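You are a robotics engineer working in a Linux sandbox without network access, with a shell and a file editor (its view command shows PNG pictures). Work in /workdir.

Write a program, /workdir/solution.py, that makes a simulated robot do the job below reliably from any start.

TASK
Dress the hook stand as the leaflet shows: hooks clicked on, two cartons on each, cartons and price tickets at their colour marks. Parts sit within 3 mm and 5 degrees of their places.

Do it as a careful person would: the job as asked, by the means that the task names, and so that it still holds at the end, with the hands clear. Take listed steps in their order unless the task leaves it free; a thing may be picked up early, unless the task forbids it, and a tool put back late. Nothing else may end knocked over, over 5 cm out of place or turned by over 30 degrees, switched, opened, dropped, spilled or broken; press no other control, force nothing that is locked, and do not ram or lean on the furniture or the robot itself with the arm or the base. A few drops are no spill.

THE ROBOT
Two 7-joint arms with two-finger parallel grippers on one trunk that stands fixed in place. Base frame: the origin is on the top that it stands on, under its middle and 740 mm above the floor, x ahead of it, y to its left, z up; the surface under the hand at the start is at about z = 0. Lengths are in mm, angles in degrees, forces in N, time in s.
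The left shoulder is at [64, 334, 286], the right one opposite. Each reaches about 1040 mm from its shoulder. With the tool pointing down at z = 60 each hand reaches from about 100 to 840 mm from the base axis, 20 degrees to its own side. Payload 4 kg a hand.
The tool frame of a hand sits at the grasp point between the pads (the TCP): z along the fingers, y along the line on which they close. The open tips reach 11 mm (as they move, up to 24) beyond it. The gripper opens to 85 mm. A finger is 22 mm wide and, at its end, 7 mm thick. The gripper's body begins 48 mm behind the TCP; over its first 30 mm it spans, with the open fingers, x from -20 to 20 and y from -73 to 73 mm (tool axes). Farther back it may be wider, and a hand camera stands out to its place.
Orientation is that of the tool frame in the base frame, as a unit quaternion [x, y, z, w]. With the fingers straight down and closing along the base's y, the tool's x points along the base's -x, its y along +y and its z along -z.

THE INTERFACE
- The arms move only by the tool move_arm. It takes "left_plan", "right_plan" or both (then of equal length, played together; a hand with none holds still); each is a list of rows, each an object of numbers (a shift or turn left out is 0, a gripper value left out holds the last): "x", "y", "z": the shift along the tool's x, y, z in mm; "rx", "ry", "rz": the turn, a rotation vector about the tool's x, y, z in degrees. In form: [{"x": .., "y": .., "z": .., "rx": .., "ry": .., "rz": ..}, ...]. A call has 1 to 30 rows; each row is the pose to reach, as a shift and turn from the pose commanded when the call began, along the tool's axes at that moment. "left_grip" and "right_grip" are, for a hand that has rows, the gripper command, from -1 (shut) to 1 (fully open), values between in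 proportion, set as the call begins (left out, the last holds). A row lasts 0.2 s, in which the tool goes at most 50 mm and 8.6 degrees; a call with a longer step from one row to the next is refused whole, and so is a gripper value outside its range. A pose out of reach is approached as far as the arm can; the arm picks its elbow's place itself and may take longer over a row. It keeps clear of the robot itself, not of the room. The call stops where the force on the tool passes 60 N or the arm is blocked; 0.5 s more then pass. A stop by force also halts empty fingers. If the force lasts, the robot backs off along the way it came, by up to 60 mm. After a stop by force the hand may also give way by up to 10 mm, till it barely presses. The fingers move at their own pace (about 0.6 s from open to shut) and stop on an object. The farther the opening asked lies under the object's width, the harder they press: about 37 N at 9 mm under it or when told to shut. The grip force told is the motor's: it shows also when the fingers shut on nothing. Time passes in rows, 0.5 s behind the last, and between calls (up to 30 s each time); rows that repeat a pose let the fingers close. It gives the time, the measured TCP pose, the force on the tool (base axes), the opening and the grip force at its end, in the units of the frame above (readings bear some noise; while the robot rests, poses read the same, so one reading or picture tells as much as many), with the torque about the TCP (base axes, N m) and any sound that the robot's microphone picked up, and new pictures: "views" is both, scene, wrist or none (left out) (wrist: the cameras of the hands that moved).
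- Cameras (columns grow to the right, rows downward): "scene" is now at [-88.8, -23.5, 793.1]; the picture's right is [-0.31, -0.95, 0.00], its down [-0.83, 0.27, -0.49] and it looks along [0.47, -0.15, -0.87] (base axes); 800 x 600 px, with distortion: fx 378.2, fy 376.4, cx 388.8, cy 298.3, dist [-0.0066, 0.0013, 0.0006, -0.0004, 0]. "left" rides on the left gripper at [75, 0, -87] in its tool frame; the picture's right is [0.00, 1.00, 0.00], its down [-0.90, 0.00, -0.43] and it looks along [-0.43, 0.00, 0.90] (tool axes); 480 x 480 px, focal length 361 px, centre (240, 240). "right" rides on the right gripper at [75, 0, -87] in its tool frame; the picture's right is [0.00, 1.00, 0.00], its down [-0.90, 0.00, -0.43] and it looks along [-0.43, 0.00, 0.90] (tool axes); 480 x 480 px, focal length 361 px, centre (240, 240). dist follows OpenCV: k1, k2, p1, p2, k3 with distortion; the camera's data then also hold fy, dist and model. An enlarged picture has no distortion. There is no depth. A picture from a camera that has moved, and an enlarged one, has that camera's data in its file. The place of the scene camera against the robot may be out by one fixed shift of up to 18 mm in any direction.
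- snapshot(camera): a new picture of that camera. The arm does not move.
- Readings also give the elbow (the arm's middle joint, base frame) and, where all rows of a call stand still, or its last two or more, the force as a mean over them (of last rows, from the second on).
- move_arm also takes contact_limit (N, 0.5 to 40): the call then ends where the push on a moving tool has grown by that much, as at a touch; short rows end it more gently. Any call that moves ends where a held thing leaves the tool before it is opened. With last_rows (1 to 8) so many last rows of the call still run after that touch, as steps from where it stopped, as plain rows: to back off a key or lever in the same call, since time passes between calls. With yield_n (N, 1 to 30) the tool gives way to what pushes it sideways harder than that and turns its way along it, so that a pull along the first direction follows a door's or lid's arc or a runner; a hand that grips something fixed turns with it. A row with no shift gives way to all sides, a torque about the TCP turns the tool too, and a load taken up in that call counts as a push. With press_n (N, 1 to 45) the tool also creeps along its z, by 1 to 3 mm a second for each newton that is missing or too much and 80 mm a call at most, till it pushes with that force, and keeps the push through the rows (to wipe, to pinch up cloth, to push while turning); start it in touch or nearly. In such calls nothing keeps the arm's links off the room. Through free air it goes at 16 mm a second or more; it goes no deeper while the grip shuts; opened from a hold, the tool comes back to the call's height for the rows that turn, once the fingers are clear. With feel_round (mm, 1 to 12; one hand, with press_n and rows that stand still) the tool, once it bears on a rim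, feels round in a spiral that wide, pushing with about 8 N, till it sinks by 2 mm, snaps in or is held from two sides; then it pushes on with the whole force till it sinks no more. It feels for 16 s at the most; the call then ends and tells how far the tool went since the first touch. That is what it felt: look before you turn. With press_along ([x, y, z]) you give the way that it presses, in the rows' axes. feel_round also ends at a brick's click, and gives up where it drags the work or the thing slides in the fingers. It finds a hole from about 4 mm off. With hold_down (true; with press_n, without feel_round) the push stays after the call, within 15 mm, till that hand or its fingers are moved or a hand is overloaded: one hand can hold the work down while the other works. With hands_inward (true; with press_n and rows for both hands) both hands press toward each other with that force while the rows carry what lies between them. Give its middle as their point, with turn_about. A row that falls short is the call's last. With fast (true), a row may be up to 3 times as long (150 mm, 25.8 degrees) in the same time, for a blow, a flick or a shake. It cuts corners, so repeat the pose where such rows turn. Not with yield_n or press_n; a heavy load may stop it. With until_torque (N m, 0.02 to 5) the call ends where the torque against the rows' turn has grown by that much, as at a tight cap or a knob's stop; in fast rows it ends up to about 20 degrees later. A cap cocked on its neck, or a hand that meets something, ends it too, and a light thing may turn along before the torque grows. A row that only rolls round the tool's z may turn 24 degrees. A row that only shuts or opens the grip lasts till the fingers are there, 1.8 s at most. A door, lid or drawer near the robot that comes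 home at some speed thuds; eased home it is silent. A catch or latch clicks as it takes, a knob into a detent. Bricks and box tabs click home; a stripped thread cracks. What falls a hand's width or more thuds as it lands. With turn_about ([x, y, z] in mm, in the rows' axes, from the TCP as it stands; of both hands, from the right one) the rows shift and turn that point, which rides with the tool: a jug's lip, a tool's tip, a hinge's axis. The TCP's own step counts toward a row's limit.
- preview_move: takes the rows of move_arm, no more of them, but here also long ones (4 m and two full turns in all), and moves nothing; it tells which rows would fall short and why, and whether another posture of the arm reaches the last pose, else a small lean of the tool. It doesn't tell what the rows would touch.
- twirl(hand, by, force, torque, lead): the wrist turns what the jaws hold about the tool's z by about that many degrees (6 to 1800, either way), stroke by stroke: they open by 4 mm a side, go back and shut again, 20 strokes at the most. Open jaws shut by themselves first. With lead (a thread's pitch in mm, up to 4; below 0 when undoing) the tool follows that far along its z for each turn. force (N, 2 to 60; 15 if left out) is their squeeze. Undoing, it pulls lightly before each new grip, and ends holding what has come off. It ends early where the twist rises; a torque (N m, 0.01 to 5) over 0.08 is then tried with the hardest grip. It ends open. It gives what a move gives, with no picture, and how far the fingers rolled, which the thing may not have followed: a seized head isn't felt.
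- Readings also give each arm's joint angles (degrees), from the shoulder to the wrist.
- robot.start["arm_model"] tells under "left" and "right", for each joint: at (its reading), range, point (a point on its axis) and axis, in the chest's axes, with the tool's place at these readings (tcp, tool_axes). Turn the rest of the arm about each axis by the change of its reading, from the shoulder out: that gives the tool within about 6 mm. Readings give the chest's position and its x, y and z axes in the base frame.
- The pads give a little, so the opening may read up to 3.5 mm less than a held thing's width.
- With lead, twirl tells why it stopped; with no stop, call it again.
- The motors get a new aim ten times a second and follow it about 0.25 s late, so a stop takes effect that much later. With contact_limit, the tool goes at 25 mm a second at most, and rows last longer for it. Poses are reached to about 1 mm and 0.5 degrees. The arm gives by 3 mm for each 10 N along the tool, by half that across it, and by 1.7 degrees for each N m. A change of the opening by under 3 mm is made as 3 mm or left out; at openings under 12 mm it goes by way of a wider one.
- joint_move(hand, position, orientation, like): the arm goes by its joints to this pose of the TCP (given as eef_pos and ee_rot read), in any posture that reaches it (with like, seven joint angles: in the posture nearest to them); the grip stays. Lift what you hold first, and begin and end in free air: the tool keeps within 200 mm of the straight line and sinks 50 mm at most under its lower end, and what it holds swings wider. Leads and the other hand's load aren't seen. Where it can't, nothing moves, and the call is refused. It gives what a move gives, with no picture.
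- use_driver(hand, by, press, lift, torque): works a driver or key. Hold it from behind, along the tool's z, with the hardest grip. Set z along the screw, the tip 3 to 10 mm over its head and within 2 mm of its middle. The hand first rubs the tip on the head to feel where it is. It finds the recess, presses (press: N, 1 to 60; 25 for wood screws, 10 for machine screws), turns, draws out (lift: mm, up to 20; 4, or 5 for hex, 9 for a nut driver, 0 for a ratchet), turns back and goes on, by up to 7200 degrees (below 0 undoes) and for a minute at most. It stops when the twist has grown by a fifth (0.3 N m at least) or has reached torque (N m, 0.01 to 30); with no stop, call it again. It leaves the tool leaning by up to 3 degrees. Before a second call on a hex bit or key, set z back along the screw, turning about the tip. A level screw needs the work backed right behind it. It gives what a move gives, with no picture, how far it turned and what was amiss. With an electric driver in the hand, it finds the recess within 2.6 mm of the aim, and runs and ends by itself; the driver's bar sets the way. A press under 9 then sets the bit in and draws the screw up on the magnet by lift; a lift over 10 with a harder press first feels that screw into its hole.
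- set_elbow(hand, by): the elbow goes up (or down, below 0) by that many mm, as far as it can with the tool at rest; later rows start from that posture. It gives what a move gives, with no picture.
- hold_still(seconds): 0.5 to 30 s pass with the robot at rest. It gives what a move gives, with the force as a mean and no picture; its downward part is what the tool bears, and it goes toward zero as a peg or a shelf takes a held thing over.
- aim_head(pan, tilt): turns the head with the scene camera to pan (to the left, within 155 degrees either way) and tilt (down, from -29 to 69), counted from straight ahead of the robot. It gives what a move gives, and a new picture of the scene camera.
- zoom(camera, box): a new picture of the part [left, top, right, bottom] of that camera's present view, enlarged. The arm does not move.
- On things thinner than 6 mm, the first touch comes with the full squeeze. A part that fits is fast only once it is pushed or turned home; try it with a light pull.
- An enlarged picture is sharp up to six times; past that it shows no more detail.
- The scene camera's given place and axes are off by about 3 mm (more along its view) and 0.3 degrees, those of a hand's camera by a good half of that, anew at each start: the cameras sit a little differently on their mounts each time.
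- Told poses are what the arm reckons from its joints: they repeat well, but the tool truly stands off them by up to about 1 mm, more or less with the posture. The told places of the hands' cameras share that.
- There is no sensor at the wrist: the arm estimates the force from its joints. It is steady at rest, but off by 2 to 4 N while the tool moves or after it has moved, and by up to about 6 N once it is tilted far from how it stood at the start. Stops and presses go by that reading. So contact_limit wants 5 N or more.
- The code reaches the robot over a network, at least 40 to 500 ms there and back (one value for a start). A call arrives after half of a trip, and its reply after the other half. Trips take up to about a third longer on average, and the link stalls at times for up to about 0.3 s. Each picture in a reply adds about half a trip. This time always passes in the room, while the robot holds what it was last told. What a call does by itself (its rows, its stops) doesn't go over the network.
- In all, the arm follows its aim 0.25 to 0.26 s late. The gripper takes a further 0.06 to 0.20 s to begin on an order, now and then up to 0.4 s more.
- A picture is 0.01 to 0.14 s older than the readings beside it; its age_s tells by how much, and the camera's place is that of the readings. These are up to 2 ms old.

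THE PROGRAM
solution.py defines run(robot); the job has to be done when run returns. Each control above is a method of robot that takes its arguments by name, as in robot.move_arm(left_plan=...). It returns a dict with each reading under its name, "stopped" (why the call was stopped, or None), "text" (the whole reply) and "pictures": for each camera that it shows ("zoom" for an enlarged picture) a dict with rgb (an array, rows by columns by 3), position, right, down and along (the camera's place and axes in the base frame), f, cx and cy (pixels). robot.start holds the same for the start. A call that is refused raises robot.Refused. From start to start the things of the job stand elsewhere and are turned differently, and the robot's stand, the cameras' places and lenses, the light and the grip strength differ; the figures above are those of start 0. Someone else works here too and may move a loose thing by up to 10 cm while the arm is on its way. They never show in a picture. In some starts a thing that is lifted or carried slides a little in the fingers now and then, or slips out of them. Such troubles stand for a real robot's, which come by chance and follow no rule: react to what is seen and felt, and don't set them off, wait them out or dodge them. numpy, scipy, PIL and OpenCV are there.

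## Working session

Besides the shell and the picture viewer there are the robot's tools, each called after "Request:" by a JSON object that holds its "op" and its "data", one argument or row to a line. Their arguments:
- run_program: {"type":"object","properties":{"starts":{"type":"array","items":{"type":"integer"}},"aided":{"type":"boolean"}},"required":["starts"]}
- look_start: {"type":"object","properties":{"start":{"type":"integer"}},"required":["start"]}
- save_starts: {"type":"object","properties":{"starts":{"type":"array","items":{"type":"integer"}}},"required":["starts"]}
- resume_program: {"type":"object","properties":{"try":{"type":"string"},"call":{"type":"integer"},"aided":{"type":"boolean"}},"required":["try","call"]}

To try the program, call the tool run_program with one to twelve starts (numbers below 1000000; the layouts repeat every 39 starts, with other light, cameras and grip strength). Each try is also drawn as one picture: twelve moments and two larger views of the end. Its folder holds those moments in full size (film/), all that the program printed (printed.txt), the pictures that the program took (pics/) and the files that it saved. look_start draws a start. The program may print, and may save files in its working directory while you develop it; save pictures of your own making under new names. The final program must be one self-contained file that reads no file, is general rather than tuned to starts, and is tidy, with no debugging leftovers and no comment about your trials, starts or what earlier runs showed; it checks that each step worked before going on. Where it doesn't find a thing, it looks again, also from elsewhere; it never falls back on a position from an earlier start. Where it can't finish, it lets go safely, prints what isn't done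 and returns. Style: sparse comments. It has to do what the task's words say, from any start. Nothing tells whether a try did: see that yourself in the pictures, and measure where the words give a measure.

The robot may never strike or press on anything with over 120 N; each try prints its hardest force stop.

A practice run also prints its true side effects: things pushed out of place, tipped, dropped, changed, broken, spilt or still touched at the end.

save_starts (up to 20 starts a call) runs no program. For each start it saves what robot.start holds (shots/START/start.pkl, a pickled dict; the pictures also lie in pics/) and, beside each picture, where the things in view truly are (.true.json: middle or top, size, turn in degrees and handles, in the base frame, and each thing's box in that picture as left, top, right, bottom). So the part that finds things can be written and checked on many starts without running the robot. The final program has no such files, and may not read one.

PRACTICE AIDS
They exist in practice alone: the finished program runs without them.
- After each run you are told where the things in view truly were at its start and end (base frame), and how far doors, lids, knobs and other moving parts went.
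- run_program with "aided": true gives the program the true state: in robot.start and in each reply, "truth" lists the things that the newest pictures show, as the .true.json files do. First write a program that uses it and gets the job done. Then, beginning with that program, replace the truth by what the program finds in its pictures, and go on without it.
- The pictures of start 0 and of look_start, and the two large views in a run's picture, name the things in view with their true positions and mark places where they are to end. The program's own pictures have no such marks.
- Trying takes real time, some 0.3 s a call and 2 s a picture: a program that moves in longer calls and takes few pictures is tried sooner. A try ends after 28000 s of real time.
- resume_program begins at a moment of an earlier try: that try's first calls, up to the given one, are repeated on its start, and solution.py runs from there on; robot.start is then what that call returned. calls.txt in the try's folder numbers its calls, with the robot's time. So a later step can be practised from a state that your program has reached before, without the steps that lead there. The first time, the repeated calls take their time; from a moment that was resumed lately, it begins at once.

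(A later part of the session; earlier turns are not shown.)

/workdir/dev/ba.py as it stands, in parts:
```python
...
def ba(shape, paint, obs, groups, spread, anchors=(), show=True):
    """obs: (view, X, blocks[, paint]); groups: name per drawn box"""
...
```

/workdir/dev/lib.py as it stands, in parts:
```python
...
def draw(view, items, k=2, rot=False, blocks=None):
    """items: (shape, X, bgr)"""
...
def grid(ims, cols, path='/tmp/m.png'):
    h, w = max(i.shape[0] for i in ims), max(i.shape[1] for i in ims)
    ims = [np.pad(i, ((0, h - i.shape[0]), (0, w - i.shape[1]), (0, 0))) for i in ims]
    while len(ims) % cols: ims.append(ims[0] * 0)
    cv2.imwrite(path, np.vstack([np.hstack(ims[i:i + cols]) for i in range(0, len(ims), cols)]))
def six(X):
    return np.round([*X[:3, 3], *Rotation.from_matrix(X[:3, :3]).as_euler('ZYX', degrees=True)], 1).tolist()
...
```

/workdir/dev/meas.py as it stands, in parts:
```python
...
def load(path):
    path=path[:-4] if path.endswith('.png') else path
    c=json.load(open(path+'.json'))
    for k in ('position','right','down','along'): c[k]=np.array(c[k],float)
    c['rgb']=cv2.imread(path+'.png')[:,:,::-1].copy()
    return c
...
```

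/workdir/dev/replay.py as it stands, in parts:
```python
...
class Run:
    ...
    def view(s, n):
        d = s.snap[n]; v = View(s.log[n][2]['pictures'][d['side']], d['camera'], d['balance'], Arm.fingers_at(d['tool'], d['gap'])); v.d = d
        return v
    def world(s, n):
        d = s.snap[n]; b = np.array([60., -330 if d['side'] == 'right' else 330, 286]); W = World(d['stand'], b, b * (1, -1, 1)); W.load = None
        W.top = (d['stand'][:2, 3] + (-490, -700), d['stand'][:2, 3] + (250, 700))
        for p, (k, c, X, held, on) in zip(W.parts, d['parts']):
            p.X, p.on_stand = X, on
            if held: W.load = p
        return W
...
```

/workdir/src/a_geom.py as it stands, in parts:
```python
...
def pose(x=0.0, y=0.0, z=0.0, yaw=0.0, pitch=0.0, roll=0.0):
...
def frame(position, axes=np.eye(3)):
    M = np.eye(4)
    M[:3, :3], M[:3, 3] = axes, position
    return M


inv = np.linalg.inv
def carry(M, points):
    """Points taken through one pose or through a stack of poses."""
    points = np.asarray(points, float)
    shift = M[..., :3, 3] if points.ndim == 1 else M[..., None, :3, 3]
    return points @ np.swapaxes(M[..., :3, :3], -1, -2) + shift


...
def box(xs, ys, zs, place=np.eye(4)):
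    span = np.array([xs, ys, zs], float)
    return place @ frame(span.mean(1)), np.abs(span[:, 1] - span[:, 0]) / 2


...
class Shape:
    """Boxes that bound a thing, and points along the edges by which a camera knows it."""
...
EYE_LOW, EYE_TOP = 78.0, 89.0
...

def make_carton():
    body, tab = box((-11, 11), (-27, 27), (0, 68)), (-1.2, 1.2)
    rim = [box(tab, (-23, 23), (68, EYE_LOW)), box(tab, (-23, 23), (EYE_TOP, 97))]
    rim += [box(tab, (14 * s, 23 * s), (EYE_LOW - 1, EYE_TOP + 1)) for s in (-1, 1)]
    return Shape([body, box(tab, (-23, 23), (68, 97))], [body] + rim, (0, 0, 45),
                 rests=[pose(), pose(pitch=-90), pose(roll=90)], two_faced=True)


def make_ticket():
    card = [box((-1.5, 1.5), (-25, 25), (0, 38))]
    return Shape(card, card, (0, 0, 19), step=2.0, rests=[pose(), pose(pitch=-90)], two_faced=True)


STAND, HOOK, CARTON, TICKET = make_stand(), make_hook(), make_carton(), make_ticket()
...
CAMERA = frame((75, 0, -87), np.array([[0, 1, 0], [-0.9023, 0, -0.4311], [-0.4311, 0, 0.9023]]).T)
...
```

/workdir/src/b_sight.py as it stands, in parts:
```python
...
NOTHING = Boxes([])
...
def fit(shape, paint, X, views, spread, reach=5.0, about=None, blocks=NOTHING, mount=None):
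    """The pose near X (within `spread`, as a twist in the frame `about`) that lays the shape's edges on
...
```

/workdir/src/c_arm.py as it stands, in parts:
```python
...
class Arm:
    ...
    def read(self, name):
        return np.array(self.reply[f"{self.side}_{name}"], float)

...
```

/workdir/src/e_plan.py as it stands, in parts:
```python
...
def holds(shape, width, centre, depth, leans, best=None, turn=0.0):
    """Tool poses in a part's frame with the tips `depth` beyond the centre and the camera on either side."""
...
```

View /tmp/m.png

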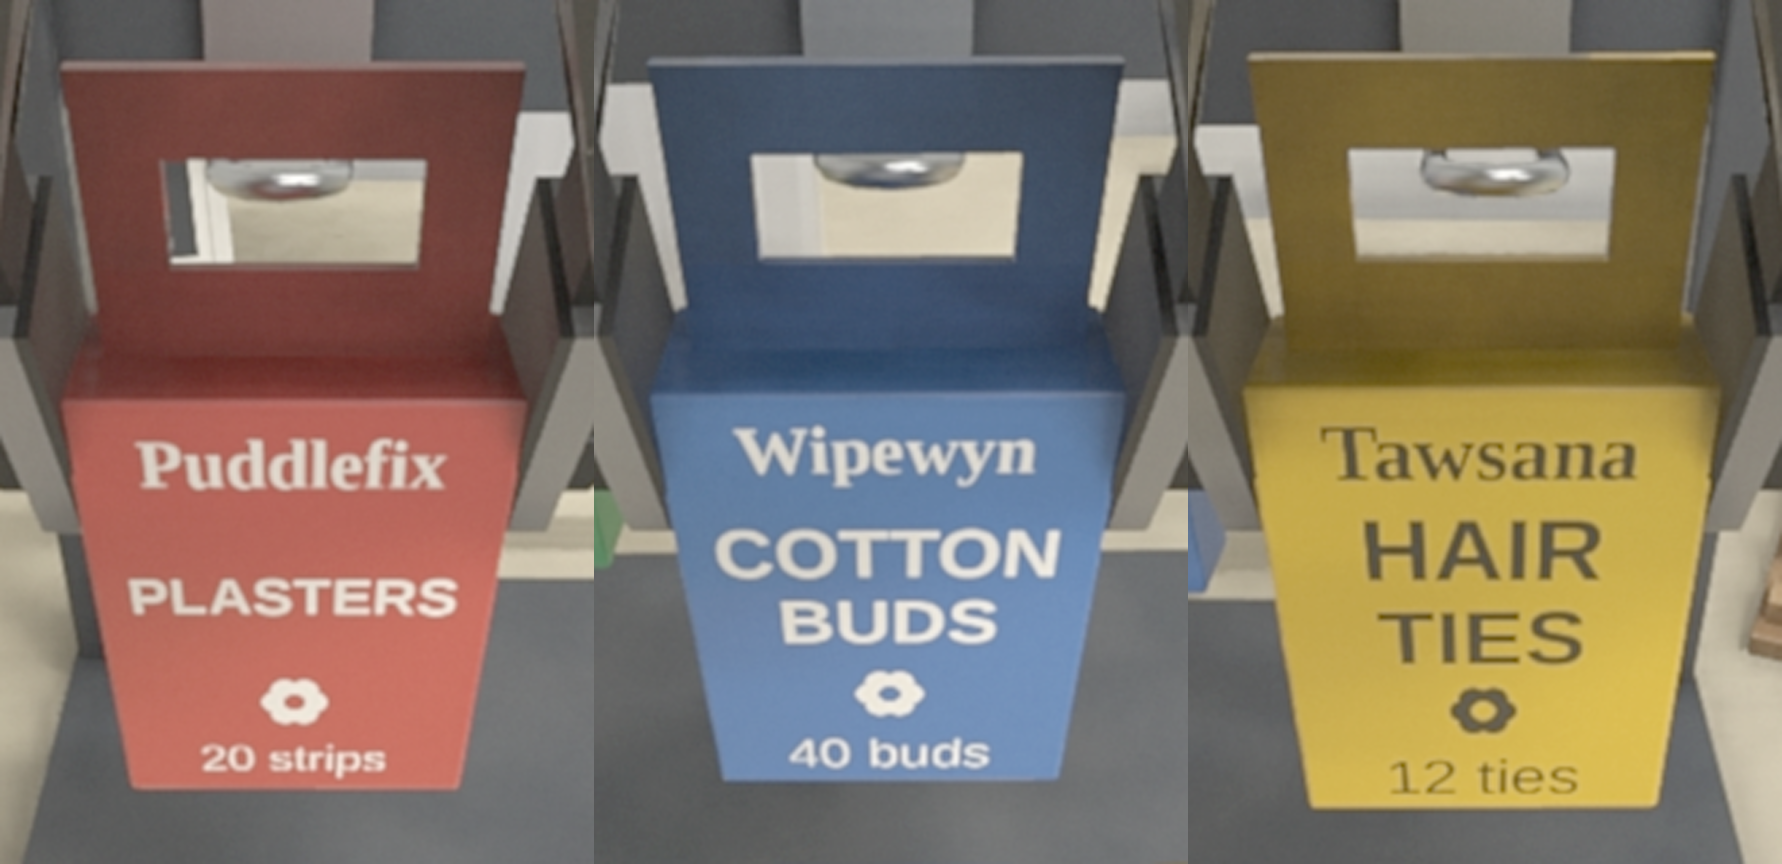

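```bash
cd /workdir; python3 - <<'EOF'
s=open('src/a_geom.py').read()
a=s.index('def make_carton'); b=s.index('def make_ticket')
s=s[:a]+'''def make_carton():
    body, tab = box((-11, 11), (-27, 27), (0, 68)), (-0.7, 0.7)
    rim = [box(tab, (-24, 24), (68, EYE_LOW)), box(tab, (-24, 24), (EYE_TOP, 97))]
    rim += [box(tab, (14.3 * s, 24 * s), (EYE_LOW - 1, EYE_TOP + 1)) for s in (-1, 1)]
    return Shape([body, box(tab, (-24, 24), (68, 97))], [body] + rim, (0, 0, 45),
                 rests=[pose(), pose(pitch=-90), pose(roll=90)], two_faced=True)


'''+s[b:]
open('src/a_geom.py','w').write(s)
EOF
cat > /tmp/t5.py <<'EOF'
import sys; sys.path.insert(0,'/workdir/dev')
from replay import *
from ba import ba
r=Run('012_start0')
obs=[]
for n in sorted(r.snap):
    W=r.world(n)
    if W.load is None or W.load.shape is not CARTON: continue
    v=r.view(n); pads=v.d['tool']@pose(z=15)
    lean=round(six(v.d['tool'])[4]/2.5)*2.5
    H0=inv(holds(CARTON,54,(1,0,60),12,[lean])[0].tool)
    res=max((fit(CARTON,W.load.paint,v.d['tool']@pose(0,-1,0)@H,[v],(4,1,4,.7,7,.7),4.,about=pads) for H in (H0,v.d['in_hand'])),key=merit)
    print(n,six(inv(H0)@inv(v.d['tool'])@res.X),np.round(res[1:],2))
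    if res.support>.7: obs.append((v,res.X,NOTHING,W.load.paint))
x=ba(CARTON,'red',obs,['body','low','top','side','side'],(3,3,3,1,3,1),anchors=('body.y','body.x+','body.x-','body.z-','top.z+'))
EOF
python3 /tmp/t5.py
```

```text
94 [-0.8, -1.4, -3.3, -0.0, -5.3, -0.2] [  0.84 108.     0.92]
95 [-3.2, -1.1, -2.8, 0.1, -2.9, -0.0] [  0.95 107.     0.94]
96 [-3.2, -1.3, -2.7, 0.1, -3.1, -0.2] [  0.9  108.     0.84]
105 [-2.1, -0.7, -2.1, 0.1, -6.3, 0.4] [  0.87 109.     0.82]
106 [-4.7, -1.5, -1.9, 0.2, -3.6, -0.2] [  0.83 109.     0.82]
107 [-4.8, -1.2, -1.8, 0.2, -3.9, -0.0] [  0.85 110.     0.76]
108 [0.8, -1.7, -1.9, 0.2, -9.1, -0.4] [  0.76 109.     0.72]
109 [0.8, -1.8, -1.9, 0.2, -9.1, -0.4] [  0.74 109.     0.71]
118 [-1.7, -0.9, -1.8, 0.1, -2.7, 0.2] [  0.84 116.     0.93]
119 [-4.3, -0.8, -1.5, -0.0, -0.2, 0.3] [  0.94 116.     0.93]
120 [-4.4, -0.9, -1.5, -0.2, -0.1, 0.3] [  0.79 116.     0.87]
129 [-0.9, -1.0, -1.6, 0.1, -3.0, 0.1] [  0.75 118.     0.99]
130 [-0.5, -0.9, -1.2, 0.1, -3.4, 0.2] [  0.95 118.     0.98]
131 [-3.1, -1.0, -1.0, 0.1, -1.3, 0.2] [  0.84 118.     0.9 ]
141 [-1.8, -1.5, -0.9, 0.1, -2.4, -0.2] [  0.86 118.     0.9 ]
142 [-2.4, -0.9, -1.5, 0.2, -2.7, 0.2] [  0.63 119.     0.91]
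143 [-4.9, -1.1, -1.1, 0.5, -0.4, 0.0] [  0.67 118.     0.91]
152 [-0.6, -1.4, -0.9, 0.1, -3.1, -0.3] [  0.89 120.     0.8 ]
153 [-0.5, -1.4, -0.8, 0.4, -3.5, -0.4] [  0.75 120.     0.81]
154 [-0.5, -1.4, -0.7, 0.2, -3.5, -0.3] [  0.69 119.     0.79]
163 [-1.9, -1.2, -1.0, 0.1, -3.7, 0.0] [  0.79 115.     0.93]
164 [-1.5, -1.0, -0.9, 0.0, -4.3, 0.1] [  0.82 114.     0.93]
165 [-4.1, -1.2, -0.6, 0.1, -1.7, -0.0] [  0.72 114.     0.93]
174 [0.2, -0.9, -0.7, 0.0, -7.2, 0.1] [  0.7  106.     0.95]
175 [0.7, -2.5, -0.6, 0.5, -7.4, -1.1] [  0.68 107.     0.99]
176 [-4.3, 0.2, 0.1, -0.1, -1.5, 0.7] [  0.7  106.     0.97]
177 [-1.7, -0.1, -0.0, -0.1, -4.8, 0.7] [  0.61 106.     0.97]
178 [0.9, -0.0, -0.1, -0.1, -7.5, 0.7] [  0.68 106.     0.98]
179 [-1.5, 0.0, -0.1, -0.2, -5.1, 0.8] [  0.62 106.     0.97]
body     x+ +0.00(0.00)  x- +0.00(0.00)  y -0.00(0.00)  z+ -1.32(0.32)  z- +0.00(0.00)  r +0.46(0.51)
low      x+ -0.03(0.80)  x- +0.20(0.78)  y -0.46(0.24)  z+ -0.51(0.32)  z- +0.87(0.44)  r -0.37(0.86)
top      x+ -0.29(0.80)  x- +0.33(0.81)  y -0.12(0.24)  z+ +0.00(0.00)  z- +0.25(0.24)  r -0.68(0.65)
side     x+ -0.51(0.73)  x- +0.17(0.89)  y -0.11(0.18)  z+ +0.00(1.00)  z- +0.11(0.78)  r +0.06(0.91)
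wire     x+ +0.00(1.00)  x- +0.00(1.00)  y +0.00(1.00)  z+ +0.00(1.00)  z- +0.00(1.00)  r +0.00(1.00)
mad before 0.25386691634526776 after 0.11436603675002141
```

```bash
cd /workdir; cat > /tmp/t6.py <<'EOF'
import sys; sys.path.insert(0,'/workdir/dev')
from replay import *
r=Run('012_start0')
rep=r.log[180][2]; T=frame(rep['right_eef_pos'],Rotation.from_quat(rep['right_ee_rot']).as_matrix()); print(six(T))
H0=inv(holds(CARTON,54,(1,0,60),12,[20])[0].tool)
print('nominal middle',carry(T@H0,(0,0,48.5)), six(T@H0))
for n in (174,175,176,177,178): print(carry(T@r.snap[n]['in_hand'],(0,0,48.5)).round(1), six(T@r.snap[n]['in_hand'])[3:])
v=r.view(174); print(six(inv(CAMERA)@inv(v.d['tool'])@v.camera))
print(v.focal,v.centre)
import glob,json
print([ (json.load(open(f))['f']) for f in sorted(glob.glob('/workdir/shots/[0-5]/pics/000_right.json'))])
print(open('/workdir/runs/012_start0/pics/174_right.json').read())
EOF
python3 /tmp/t6.py; grep "take yellow" runs/012_start0/trace.txt; sed -n '/front yellow/,$p' runs/012_start0/trace.txt | head -8; ls runs/012_start0/film | tail -5
```

```text
[361.6, -172.9, 265.9, 0.0, 27.7, -179.9]
nominal middle [ 355.17366226 -172.86058629  247.18713505] [348.7, -172.8, 199.1, -0.0, 7.7, 0.1]
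[ 351.  -174.1  246.4] [-0.0, 1.3, -0.1]
[ 353.2 -174.7  246.1] [0.3, -3.9, -0.9]
[ 354.  -173.3  246.3] [0.2, -2.8, 0.7]
[ 350.5 -174.1  240.5] [0.2, 0.1, -0.0]
[ 352.9 -173.7  245.5] [-0.1, -3.4, 0.7]
[1.0, -1.5, 0.2, -0.0, -0.0, 0.2]
[361.4 361.4] [240. 240.]
[361.4, 361.4, 361.4, 361.4, 361.4, 361.4]
[123  310.4] take yellow [313.4, 247.2, -0.6, 138.0, -0.1, -0.2] worth 23.0 lean [0.0, 25.0, 180.0] 76 None
[168  412.1] take yellow [283.0, -621.1, -1.0, -9.1, 0.1, -0.0] worth 22.5 lean [0.0, 27.5, 180.0] 76 None
[168  412.1] ===== front yellow carton
[168  412.1] take yellow [283.0, -621.1, -1.0, -9.1, 0.1, -0.0] worth 22.5 lean [0.0, 27.5, 180.0] 76 None
[169  415.1] travel [288.5, -622.3, 132.3, -9.2, 27.5, -179.9] [0.7 0.2] [-34.  37.  11.  96.   9.  71.  30.] sag 26
[169  415.1]   part [283.5, -620.7, -1.1, -8.6, -0.1, 0.1] [  1. 126.   1.] 0.8
[171  420.3]   gap 50.8 [1.  0.4]
[174  426.0] travel [361.6, -172.7, 265.7, 0.1, 27.5, -179.9] [2. 0.] [ 14.  26.  -7.  87.  -7.  92. -20.] sag 21
[174  426.0]   load [-6.6, -1.4, -0.6, 0.0, 1.1, -0.2] [  0.71 107.     0.99]
[174  426.0] stand [255.0, -301.8, -0.1, 0.0, -0.0, 0.0] [  0.92 118.     0.97] 37 37.0
07_200s.png
08_237s.png
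09_300s.png
10_356s.png
11_437s.pngTraceback (most recent call last):
  File "/tmp/t6.py", line 12, in <module>
    print(open('/workdir/runs/012_start0/pics/174_right.json').read())
          ~~~~^^^^^^^^^^^^^^^^^^^^^^^^^^^^^^^^^^^^^^^^^^^^^^^^
FileNotFoundError: [Errno 2] No such file or directory: '/workdir/runs/012_start0/pics/174_right.json'
```

```bash
cd /workdir; cat > /tmp/t6.py <<'EOF'
import sys; sys.path.insert(0,'/workdir/dev')
from replay import *
r=Run('012_start0'); ims=[]
def big(v,items):
    v.rgb=255*(v.rgb/255)**.6
    return draw(v,items,k=2.6)[::-1,::-1][0:850,330:930]
ims.append(big(r.view(174),[(CARTON,pose(357.6,-174.2,199.6),(255,0,255))]))
ims.append(big(r.view(169),[(CARTON,pose(284,-620.3,0,-9),(255,0,255))]))
ims.append(big(r.view(123),[(CARTON,pose(287,-258.4,68.3),(255,0,255))]))
grid(ims,3)
EOF
python3 /tmp/t6.py
```

```text
(no output)
```

View /tmp/m.png

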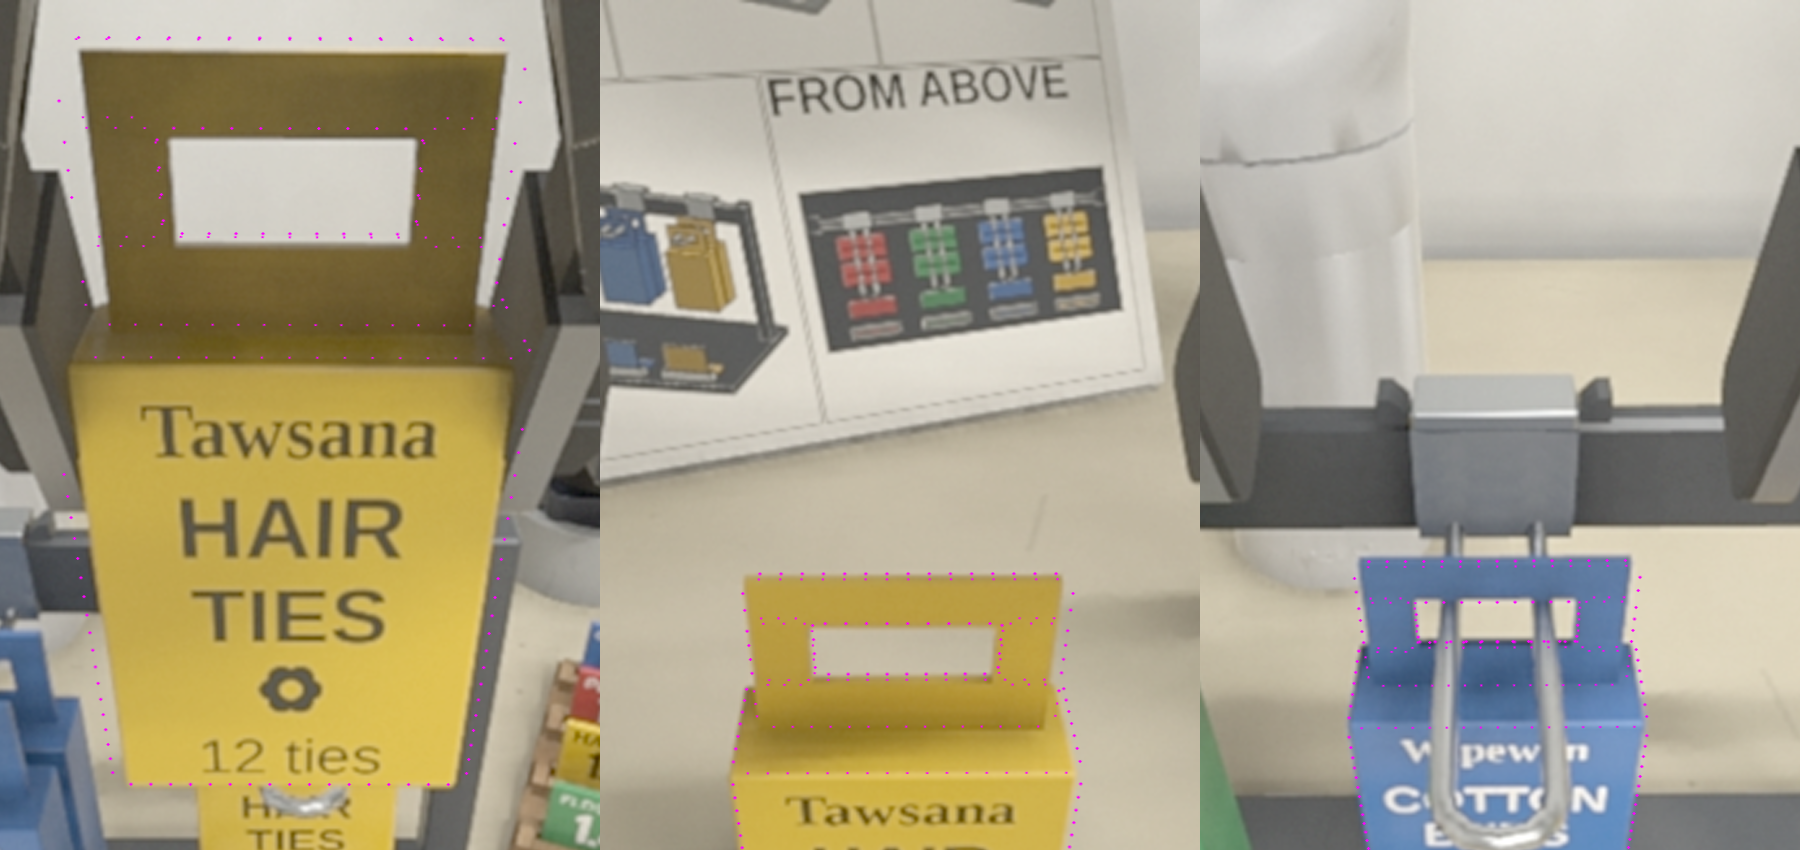

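```bash
cd /workdir; sed -i 's/(-24, 24)/(-23, 23)/g; s/(14.3 \* s, 24 \* s)/(14 * s, 23 * s)/' src/a_geom.py
cat > /tmp/t5.py <<'EOF'
import sys; sys.path.insert(0,'/workdir/dev')
from replay import *
from ba import ba
r=Run('012_start0')
obs=[]
for n in sorted(r.snap):
    W=r.world(n)
    if W.load is None or W.load.shape is not CARTON: continue
    v=r.view(n); pads=v.d['tool']@pose(z=15)
    if v.d['tool'][2,3]>250: lean=round(six(v.d['tool'])[4]/2.5)*2.5
    H0=inv(holds(CARTON,54,(1,0,60),12,[lean])[0].tool)
    Q=np.diag([1,v.d['gap']/54,1,1])
    res=fit(CARTON,W.load.paint,v.d['tool']@H0@Q,[v],(4,1.5,4,.7,7,.7),4.,about=pads)
    print(n,v.d['gap'],six(inv(H0)@inv(v.d['tool'])@res.X@inv(Q)),np.round(res[1:],2))
    if res.support>.7: obs.append((v,res.X,NOTHING,W.load.paint))
x=ba(CARTON,'red',obs,['body','low','top','side','side'],(3,3,3,1,3,1),anchors=('body.x+','body.x-','body.z-','top.z+'))
EOF
python3 /tmp/t5.py
```

```text
94 50.8 [1.4, -1.3, 0.4, -0.1, 0.5, -0.1] [  0.94 121.     0.92]
95 50.8 [1.0, -0.9, -0.1, -0.1, 0.2, 0.1] [  0.97 121.     0.93]
96 50.8 [0.9, -1.0, 0.1, -0.1, 0.4, 0.1] [  0.88 121.     0.86]
105 50.8 [-1.6, -0.9, -0.2, 0.0, 0.7, 0.2] [  0.93 122.     0.79]
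106 50.8 [-1.5, -0.8, -0.2, -0.0, 0.7, 0.3] [  0.91 122.     0.81]
107 50.8 [-1.5, -0.9, -0.1, 0.0, 0.8, 0.3] [  0.84 122.     0.76]
108 50.8 [-1.6, -0.9, -0.2, 0.0, 0.6, 0.3] [  0.81 122.     0.73]
109 50.8 [-1.6, -0.9, -0.3, 0.0, 0.6, 0.3] [  0.76 122.     0.73]
118 52.4 [-0.5, -0.9, 0.4, 0.0, 0.6, 0.3] [  0.83 120.     0.91]
119 52.4 [-0.6, -0.8, 0.1, -0.0, 0.5, 0.3] [  0.93 120.     0.91]
120 52.4 [-0.7, -0.8, 0.3, -0.0, 0.7, 0.3] [  0.78 120.     0.87]
129 52.4 [0.0, -1.0, 0.2, 0.0, 0.7, 0.2] [  0.8  122.     0.99]
130 52.4 [0.0, -1.0, 0.0, 0.1, 0.4, 0.2] [  0.94 122.     0.99]
131 52.4 [-0.1, -0.9, 0.1, 0.0, 0.8, 0.2] [  0.84 122.     0.92]
141 52.8 [-0.8, -1.5, 0.9, 0.1, 0.5, -0.1] [  0.83 119.     0.91]
142 52.8 [-1.4, -1.0, 0.3, 0.1, 0.2, 0.2] [  0.63 118.     0.92]
143 52.8 [-1.5, -1.1, 0.3, 0.1, 0.3, 0.1] [  0.65 118.     0.91]
152 52.8 [-0.1, -1.5, 0.2, 0.1, 0.3, -0.4] [  0.9 122.    0.8]
153 52.8 [-0.1, -1.4, 0.3, 0.2, 0.4, -0.3] [  0.76 122.     0.81]
154 52.8 [-0.3, -1.4, 0.2, 0.1, 0.5, -0.2] [  0.7  122.     0.79]
163 52.0 [-0.9, -1.2, 0.4, -0.0, 0.9, 0.1] [  0.83 121.     0.92]
164 52.0 [-1.0, -1.1, 0.4, -0.0, 0.9, 0.1] [  0.8  122.     0.92]
165 52.0 [-1.1, -1.1, 0.4, -0.0, 1.0, 0.1] [  0.75 122.     0.91]
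174 50.8 [-0.0, -1.4, 0.3, -0.0, 0.7, -0.2] [  0.79 122.     0.99]
175 50.8 [-0.0, -1.4, 0.2, 0.0, 0.6, -0.2] [  0.78 122.     0.99]
176 50.8 [-0.0, -1.3, 0.2, -0.0, 0.6, -0.1] [  0.7  122.     0.99]
177 50.8 [-0.1, -1.4, 0.2, -0.0, 0.7, -0.2] [  0.73 122.     0.99]
178 50.8 [-0.0, -1.4, 0.2, 0.0, 0.6, -0.1] [  0.71 122.     0.99]
179 50.8 [0.0, -1.4, 0.3, -0.0, 0.7, -0.2] [  0.7  122.     0.99]
body     x+ -0.00(0.00)  x- +0.00(0.00)  y -0.06(0.07)  z+ +0.06(0.28)  z- -0.00(0.00)  r +0.66(0.57)
low      x+ -0.16(0.70)  x- -0.03(0.70)  y +0.20(0.21)  z+ +0.12(0.35)  z- +0.14(0.40)  r -0.18(0.83)
top      x+ +0.08(0.73)  x- -0.49(0.73)  y +0.18(0.23)  z+ -0.00(0.00)  z- +0.07(0.31)  r +0.04(0.69)
side     x+ +0.50(0.65)  x- -0.47(0.86)  y +0.03(0.14)  z+ +0.03(0.94)  z- -0.05(0.97)  r -0.20(0.77)
wire     x+ +0.00(1.00)  x- +0.00(1.00)  y +0.00(1.00)  z+ +0.00(1.00)  z- +0.00(1.00)  r +0.00(1.00)
mad before 0.11325176656096861 after 0.06255996657148805
```

```bash
cd /workdir && ls && wc -l src/*.py && cat dev/build.sh && cat src/a_geom.py
```

```text
__pycache__
dev
pics
runs
shots
solution.py
src
start0
  332 src/a_geom.py
  253 src/b_sight.py
  108 src/c_arm.py
  202 src/d_world.py
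  172 src/e_plan.py
  399 src/f_work.py
 1466 total
#!/bin/bash
# build.sh [extra file]: development build with tracing
cd /workdir
python3 - "$@" <<'PY'
import glob,sys
parts=[open(f).read() for f in sorted(glob.glob('src/*.py'))+sys.argv[1:]]
open('solution.py','w').write('\n\n'.join(parts)+open('dev/trace.py').read())
PY
python3 -m py_compile solution.py
"""Dress the hook stand in the leaflet's order: hooks, back cartons, front cartons, tickets.

Lengths are in mm and angles in degrees; poses are 4 x 4 matrices in the base frame.
"""
import copy
import functools
import itertools
import math
from collections import namedtuple

import cv2
import numpy as np
from scipy.spatial.transform import Rotation


class Trouble(Exception):
    """A step did not work out; the caller looks again and plans anew."""


# ---------------------------------------------------------------- geometry

def pose(x=0.0, y=0.0, z=0.0, yaw=0.0, pitch=0.0, roll=0.0):
    a, b, c = math.radians(yaw), math.radians(pitch), math.radians(roll)
    ca, sa, cb, sb, cc, sc = math.cos(a), math.sin(a), math.cos(b), math.sin(b), math.cos(c), math.sin(c)
    return np.array([[ca * cb, ca * sb * sc - sa * cc, ca * sb * cc + sa * sc, x],
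                     [sa * cb, sa * sb * sc + ca * cc, sa * sb * cc - ca * sc, y],
                     [-sb, cb * sc, cb * cc, z],
                     [0.0, 0.0, 0.0, 1.0]])


def frame(position, axes=np.eye(3)):
    M = np.eye(4)
    M[:3, :3], M[:3, 3] = axes, position
    return M


inv = np.linalg.inv


def carry(M, points):
    """Points taken through one pose or through a stack of poses."""
    points = np.asarray(points, float)
    shift = M[..., :3, 3] if points.ndim == 1 else M[..., None, :3, 3]
    return points @ np.swapaxes(M[..., :3, :3], -1, -2) + shift


def unit(v):
    return v / (np.linalg.norm(v, axis=-1, keepdims=True) + 1e-9)


def moved(M, shift):
    return frame(M[:3, 3] + shift, M[:3, :3])


def raised(M, dz):
    return moved(M, (0.0, 0.0, dz))


def heading(M):
    return math.degrees(math.atan2(M[1, 0], M[0, 0]))


def apart(A, B, at=(0.0, 0.0, 0.0)):
    """Distance (of the point `at`) and angle between two poses."""
    cosine = (np.trace(A[:3, :3].T @ B[:3, :3]) - 1) / 2
    return np.linalg.norm(carry(A, at) - carry(B, at)), math.degrees(math.acos(np.clip(cosine, -1, 1)))


def between(A, B, s):
    turn = Rotation.from_matrix(A[:3, :3].T @ B[:3, :3]).as_rotvec()
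    return frame(A[:3, 3] + s * (B[:3, 3] - A[:3, 3]), A[:3, :3] @ Rotation.from_rotvec(s * turn).as_matrix())


def line(A, B, step, turn=8.0):
    """Poses from A (left out) to B."""
    distance, angle = apart(A, B)
    n = max(1, math.ceil(distance / step), math.ceil(angle / turn))
    return [between(A, B, i / n) for i in range(1, n + 1)]


def box(xs, ys, zs, place=np.eye(4)):
    span = np.array([xs, ys, zs], float)
    return place @ frame(span.mean(1)), np.abs(span[:, 1] - span[:, 0]) / 2


class Boxes:
    def __init__(self, boxes):
        boxes = list(boxes)
        self.frames = np.array([b[0] for b in boxes]).reshape(-1, 4, 4)
        self.halves = np.array([b[1] for b in boxes]).reshape(-1, 3)

    def __iter__(self):
        return zip(self.frames, self.halves)

    def at(self, X):
        return list(zip(X @ self.frames, self.halves))

    def local(self, points, pick=slice(None)):
        F = self.frames[pick]
        return (points[None] - F[:, None, :3, 3]) @ F[:, :3, :3]

    def clearance(self, centres, radii):
        """Smallest gap between any of these balls and any box."""
        radii = np.broadcast_to(radii, centres.shape[:-1]).ravel()
        centres = centres.reshape(-1, 3)
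        extent = (np.abs(self.frames[:, :3, :3]) @ self.halves[..., None])[..., 0]
        middle, gap = self.frames[:, :3, 3], 60.0
        low, high = (centres - radii[:, None]).min(0) - gap, (centres + radii[:, None]).max(0) + gap
        near = np.all((middle + extent > low) & (middle - extent < high), axis=1)
        if not near.any():
            return gap
        out = np.abs(self.local(centres, near)) - self.halves[near, None]
        distance = np.linalg.norm(np.maximum(out, 0), axis=2) + np.minimum(out.max(2), 0)
        return min(gap, float((distance - radii).min()))

    def crossed(self, eye, points, until=1.0, grow=0.0):
        """Which sight lines from the eye to the points (times `until`) run through a box."""
        if not len(self.frames) or not len(points):
            return np.zeros(len(points), bool)
        start = self.local(eye[None])
        way = self.local(points) - start
        way[np.abs(way) < 1e-9] = 1e-9
        half = self.halves[:, None] + grow
        a, b = (-half - start) / way, (half - start) / way
        enter, leave = np.minimum(a, b).max(2), np.maximum(a, b).min(2)
        return ((enter < leave) & (enter < until) & (leave > 0)).any(0)


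# ---------------------------------------------------------------- the things

class Shape:
    """Boxes that bound a thing, and points along the edges by which a camera knows it."""

    def __init__(self, solid, drawn, middle, bevels=(), wire=None, step=3.0, rests=(), two_faced=False):
        self.solid, self.drawn, self.wire = Boxes(solid), Boxes(drawn), wire
        self.middle = np.array(middle, float)
        self.twins = [pose(), pose(yaw=180)] if two_faced else [pose()]
        rows, inner = [], []
        for (F, half), bevel in itertools.zip_longest(self.drawn, bevels, fillvalue=0.0):
            ticks = [np.linspace(-0.75, 0.75, 2 + int(h / step / 2)) * h if h > 4 else [0] for h in half]
            inner += list(carry(F, list(itertools.product(*ticks))))
            for a in np.flatnonzero(half > 2.4):
                b, c = (a + 1) % 3, (a + 2) % 3
                n = max(1, round(2 * (half[a] - 1) / step))
                for sb, sc, t in itertools.product((-1, 1), (-1, 1), (np.arange(n) + 0.5) / n * 2 - 1):
                    p = np.zeros(3)
                    p[[a, b, c]] = t * (half[a] - 1), sb * half[b], sc * half[c]
                    rows.append([*carry(F, p), *F[:3, a], *(sb * F[:3, b]), *(sc * F[:3, c]), bevel, 0])
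        if wire is not None:
            for (p, q), side in itertools.product(zip(wire, wire[1:]), (-1, 1)):
                rows.append([*((p + q) / 2), *unit(q - p), *np.zeros(6), WIRE, side])
        rows = np.array(rows)
        self.points, self.along, self.face_a, self.face_b = np.split(rows[:, :12], 4, axis=1)
        self.radius, self.side = rows[:, 12], rows[:, 13]
        self.hull, self.inner = self.points[::max(1, len(rows) // 70)], np.array(inner)
        self.rests = [self.laid(turn) for turn in rests]

    def laid(self, turn):
        """The thing so turned and lying on z = 0, its middle over the origin."""
        lowest = (carry(turn, self.points)[:, 2] - WIRE * np.abs(self.side)).min()
        x, y, _ = carry(turn, self.middle)
        return moved(turn, (-x, -y, -lowest))

    def differs(self, A, B):
        """How far the thing's edges move from one pose to the other."""
        return min(np.linalg.norm(carry(A @ twin, self.hull) - carry(B, self.hull), axis=1).max() for twin in self.twins)


# Stand: origin on the table under the middle of the rail, x to its front.
STATIONS = (-129.0, -43.0, 43.0, 129.0)
PLATE, RAIL_TOP, HOOK_SEAT = 12.0, 175.0, 151.0
SLOT_X, SLOT_TOP = 118.0, 21.7
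MARKS = [box((84, 100), (y - 27, y + 27), (PLATE - 1, PLATE + 0.05)) for y in STATIONS]
CARTON_X = (27.3, 55.3)
# Hook: origin under the middle of the clip, x along the loop.
WIRE, WIRE_SLOPE, HOOK_TIP = 2.0, 5.0, 85.0
LOOP = pose(7.15, 0, 2.0, pitch=-WIRE_SLOPE)
# Carton and ticket: origin under their middle, x through their faces.
EYE_LOW, EYE_TOP = 78.0, 89.0
COLOURS = ("red", "green", "blue", "yellow")


def make_stand():
    body = [box((-35, 135), (-190, 190), (1.2, PLATE)), box((-4, 4), (-172, 172), (HOOK_SEAT - 0.3, RAIL_TOP - 1.7))]
    body += [box((-8, 8), (172 * s, 188 * s), (PLATE, 178)) for s in (-1, 1)]
    body += [box((SLOT_X - 6, SLOT_X + 6), (y - 30.2, y + 30.2), (PLATE, SLOT_TOP)) for y in STATIONS]
    body += [box((-2.5, 2.5), (-172, 172), (RAIL_TOP - 3, RAIL_TOP - 0.3))]
    ribs = [box((-4, 4), (y + 15.8 * s, y + 21.8 * s), (RAIL_TOP - 2, RAIL_TOP + 5)) for y in STATIONS for s in (-1, 1)]
    return Shape(body + ribs, body + MARKS, (60, 0, 60), bevels=(3, 0, 2, 2), step=5.0)


def make_hook():
    clip = [box((4.15 * s, 7.15 * s), (-15, 15), (0, 24)) for s in (-1, 1)] + [box((-7.15, 7.15), (-15, 15), (24, 28))]
    side = np.linspace(1, 68, 23)
    bend = np.radians(np.linspace(-90, 90, 9)[1:-1])
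    wire = [(s, -8, 0) for s in side] + [(68 + 8 * math.cos(a), 8 * math.sin(a), 0) for a in bend]
    wire += [(s, 8, 0) for s in side[::-1]]
    loop = [box((0, 74), (6 * s, 10 * s), (-2, 2), LOOP) for s in (-1, 1)] + [box((73, 78), (-8, 8), (-2, 2), LOOP)]
    rests = [pose(pitch=WIRE_SLOPE), pose(pitch=-90), pose(pitch=4, roll=90), pose(pitch=4, roll=-90),
             pose(pitch=13, roll=180)]
    return Shape(clip + loop, clip, (30, 0, 10), bevels=(0, 0, 1), wire=carry(LOOP, wire), rests=rests)


def make_carton():
    body, tab = box((-11, 11), (-27, 27), (0, 68)), (-0.7, 0.7)
    rim = [box(tab, (-23, 23), (68, EYE_LOW)), box(tab, (-23, 23), (EYE_TOP, 97))]
    rim += [box(tab, (14 * s, 23 * s), (EYE_LOW - 1, EYE_TOP + 1)) for s in (-1, 1)]
    return Shape([body, box(tab, (-23, 23), (68, 97))], [body] + rim, (0, 0, 45),
                 rests=[pose(), pose(pitch=-90), pose(roll=90)], two_faced=True)


def make_ticket():
    card = [box((-1.5, 1.5), (-25, 25), (0, 38))]
    return Shape(card, card, (0, 0, 19), step=2.0, rests=[pose(), pose(pitch=-90)], two_faced=True)


STAND, HOOK, CARTON, TICKET = make_stand(), make_hook(), make_carton(), make_ticket()
RACK_FLOOR = 8.0
POCKET = Boxes([box((-6, 6), (-30, 30), (-RACK_FLOOR, 9))])


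# ---------------------------------------------------------------- the hand

FULL_GAP = 85.0
CAMERA = frame((75, 0, -87), np.array([[0, 1, 0], [-0.9023, 0, -0.4311], [-0.4311, 0, 0.9023]]).T)
CAMERA_SQUINT = 25.54


def tip_reach(gap):
    """How far the finger tips stand beyond the TCP at this opening."""
    return math.sqrt(57.5 ** 2 - (gap / 2 - 5.7) ** 2) - 33.0


@functools.lru_cache(maxsize=64)
def hand_balls(gap):
    """Balls (x, y, z, radius in the tool frame) that fill the gripper, its camera and the wrist."""
    g, t = gap / 2, tip_reach(gap)
    knuckle = np.array([np.interp(gap, (0, 34, 58, 85), (56, 61, 62.5, 62)),
                        np.interp(gap, (0, 34, 58, 85), (-61, -70, -77, -87))])
    heel, outer, root = np.array([g + 7.5, t - 43]), np.array([g + 25.5, t - 50]), np.array([13.0, -78.0])
    finger = [(x, g + 3.6, t - 3.5 - z, 3.6) for x in (-7.5, -2.5, 2.5, 7.5) for z in range(0, 31, 6)]
    finger += [(x, g + 8, t - z, 5.5) for x in (-3, 3) for z in (10, 18, 26, 34)]
    for a, b, n, xs in ((heel, outer, 2, (-7, 7)), (outer, knuckle, 6, (-7, 7)), (heel, root, 5, (-13, 0, 13))):
        finger += [(x, *(a + (b - a) * s), 7.0) for x in xs for s in np.linspace(0, 1, n + 1)[:n + (b is knuckle)]]
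    finger += [(0, 10, -63, 15), (0, 23, -80, 20), (0, 48, -80, 9), (56, 11, -149, 17), (56, 33, -149, 17)]
    body = [(0, 0, -z, 40) for z in (120, 150, 185, 220)] + [(0, 0, -z, 48) for z in (265, 309)]
    body += [(-42, 0, -92, 19), (-42, 0, -112, 19), (81, 0, -100, 21), (48, 0, -118, 9), (62, 0, -112, 9)]
    finger = np.array(finger)
    return np.vstack([finger, finger * (1, -1, 1, 1), body])


def pinch(tip, lean, width, turn=0.0):
    """Tool pose that puts the finger tips at `tip`, closing along y, wrist and camera leaning toward +x."""
    return pose(yaw=turn) @ pose(*tip, pitch=lean, roll=180) @ pose(z=-tip_reach(width))


def looking(target, distance, side, slant):
    """Tool pose whose camera sees the target from the heading `side`, `slant` away from straight above."""
    R = pose(yaw=side, pitch=slant - CAMERA_SQUINT, roll=180)
    return moved(R, np.array(target, float) - carry(R @ CAMERA, (0, 0, distance)))


class Reach:
    """The arm with its elbow up: joint angles, room to the joint limits and where the links lie."""

    def __init__(self, model, chest):
        points = np.array(model["point"]) + chest
        self.shoulder = np.array([points[0, 0], points[0, 1], points[1, 2]])
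        self.upper = np.linalg.norm(points[3] - points[1])
        self.fore = np.linalg.norm(points[5] - points[3])
        self.hand = np.linalg.norm(np.array(model["tcp"]) + chest - points[5])
        self.sense = np.sign(model["axis"][0][2])

    def wrist(self, tools):
        return tools[..., :3, 3] - self.hand * tools[..., :3, 2]

    def solve(self, tools):
        tools = np.reshape(tools, (-1, 4, 4))
        w = self.wrist(tools) - self.shoulder
        out, d = np.hypot(w[:, 0], w[:, 1]), np.linalg.norm(w, axis=1)
        swing = np.arctan2(w[:, 1], w[:, 0])
        bend = np.arccos(np.clip((d ** 2 - self.upper ** 2 - self.fore ** 2) / (2 * self.upper * self.fore), -1, 1))
        lift = np.arctan2(out, w[:, 2]) - np.arctan2(self.fore * np.sin(bend), self.upper + self.fore * np.cos(bend))
        forearm = Rotation.from_euler("ZY", np.stack([swing, lift + bend], 1)).as_matrix()
        Q = np.swapaxes(forearm, 1, 2) @ tools[:, :3, :3]
        twist, nod = np.arctan2(Q[:, 1, 2], Q[:, 0, 2]), np.arccos(np.clip(Q[:, 2, 2], -1, 1))
        spin = np.arctan2(-Q[:, 2, 1], Q[:, 2, 0])
        s = self.sense
        q = np.degrees(np.stack([s * swing, lift, 0 * lift, bend, -s * twist, nod, -s * spin], 1))
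        room = np.min([150 - np.abs(q[:, 0]), q[:, 1] + 30, (q[:, 3] - 18) / 2, (143 - q[:, 3]) * 2.5,
                       110 - np.abs(q[:, 4]), q[:, 5] - 14, (112 - q[:, 5]) * 1.5, (166 - np.abs(q[:, 6])) / 2,
                       (out - 120) / 4], axis=0)
        elbow = self.shoulder + self.upper * np.stack(
            [np.sin(lift) * np.cos(swing), np.sin(lift) * np.sin(swing), np.cos(lift)], 1)
        return q, room, elbow

    def room(self, tools):
        return float(self.solve(tools)[1].min())

    def links(self, tools):
        elbow = self.solve(tools)[2][:, None]
        wrist = self.wrist(np.reshape(tools, (-1, 4, 4)))[:, None]
        s = np.linspace(0, 1, 5)[None, :, None]
        return np.concatenate([wrist + (elbow - wrist) * s, elbow + (self.shoulder - elbow) * s[:, 1:3]], axis=1)

    def split(self, tool):
        """The tool's turn as tilt and spin against the direction in which the arm points."""
        w = self.wrist(tool) - self.shoulder
        R = (pose(yaw=math.degrees(math.atan2(w[1], w[0])), roll=180)[:3, :3]).T @ tool[:3, :3]
        axis = np.cross((0, 0, 1), R[:, 2])
        tilt = unit(axis) * math.atan2(np.linalg.norm(axis), R[2, 2])
        rest = Rotation.from_rotvec(tilt).as_matrix().T @ R
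        return np.append(tilt, math.atan2(rest[1, 0], rest[0, 0]))

    def arc(self, A, B, height, slope, bulge):
        """Poses from A to B: up to `height` at `slope`, the wrist bulging aside, the spin never wrapping."""
        a, b = self.wrist(A)[:2], self.wrist(B)[:2]
        from_turn, to_turn = self.split(A), self.split(B)
        length = np.linalg.norm(b - a)
        run = max(length, np.linalg.norm((B - A)[:2, 3]), 30.0)
        n = math.ceil(max(run / 25, np.degrees(np.linalg.norm(to_turn - from_turn)) / 8, 3))
        s = np.linspace(0, 1, n + 1)
        aside = unit(np.array([a[1] - b[1], b[0] - a[0]]))
        xy = a + np.outer(s, b - a) + np.outer(bulge * np.sin(np.pi * s), aside)
        turn = from_turn + np.outer(s, to_turn - from_turn)
        out = xy - self.shoulder[:2]
        R = (Rotation.from_euler("ZX", np.stack([np.arctan2(out[:, 1], out[:, 0]), 0 * s + np.pi], 1))
             * Rotation.from_rotvec(turn[:, :3]) * Rotation.from_rotvec(np.outer(turn[:, 3], (0, 0, 1)))).as_matrix()
        z = np.minimum(height, np.minimum(A[2, 3] + slope * (run * s + 5), B[2, 3] + slope * (run * (1 - s) + 5)))
        z = np.maximum(z, A[2, 3] + s * (B[2, 3] - A[2, 3]))
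        way = [frame((*(p + self.hand * r[:2, 2]), h), r) for p, r, h in zip(xy, R, z)]
        return np.array([M for P, Q in zip([A] + way, way + [B]) for M in line(P, Q, 30, 12)])
```

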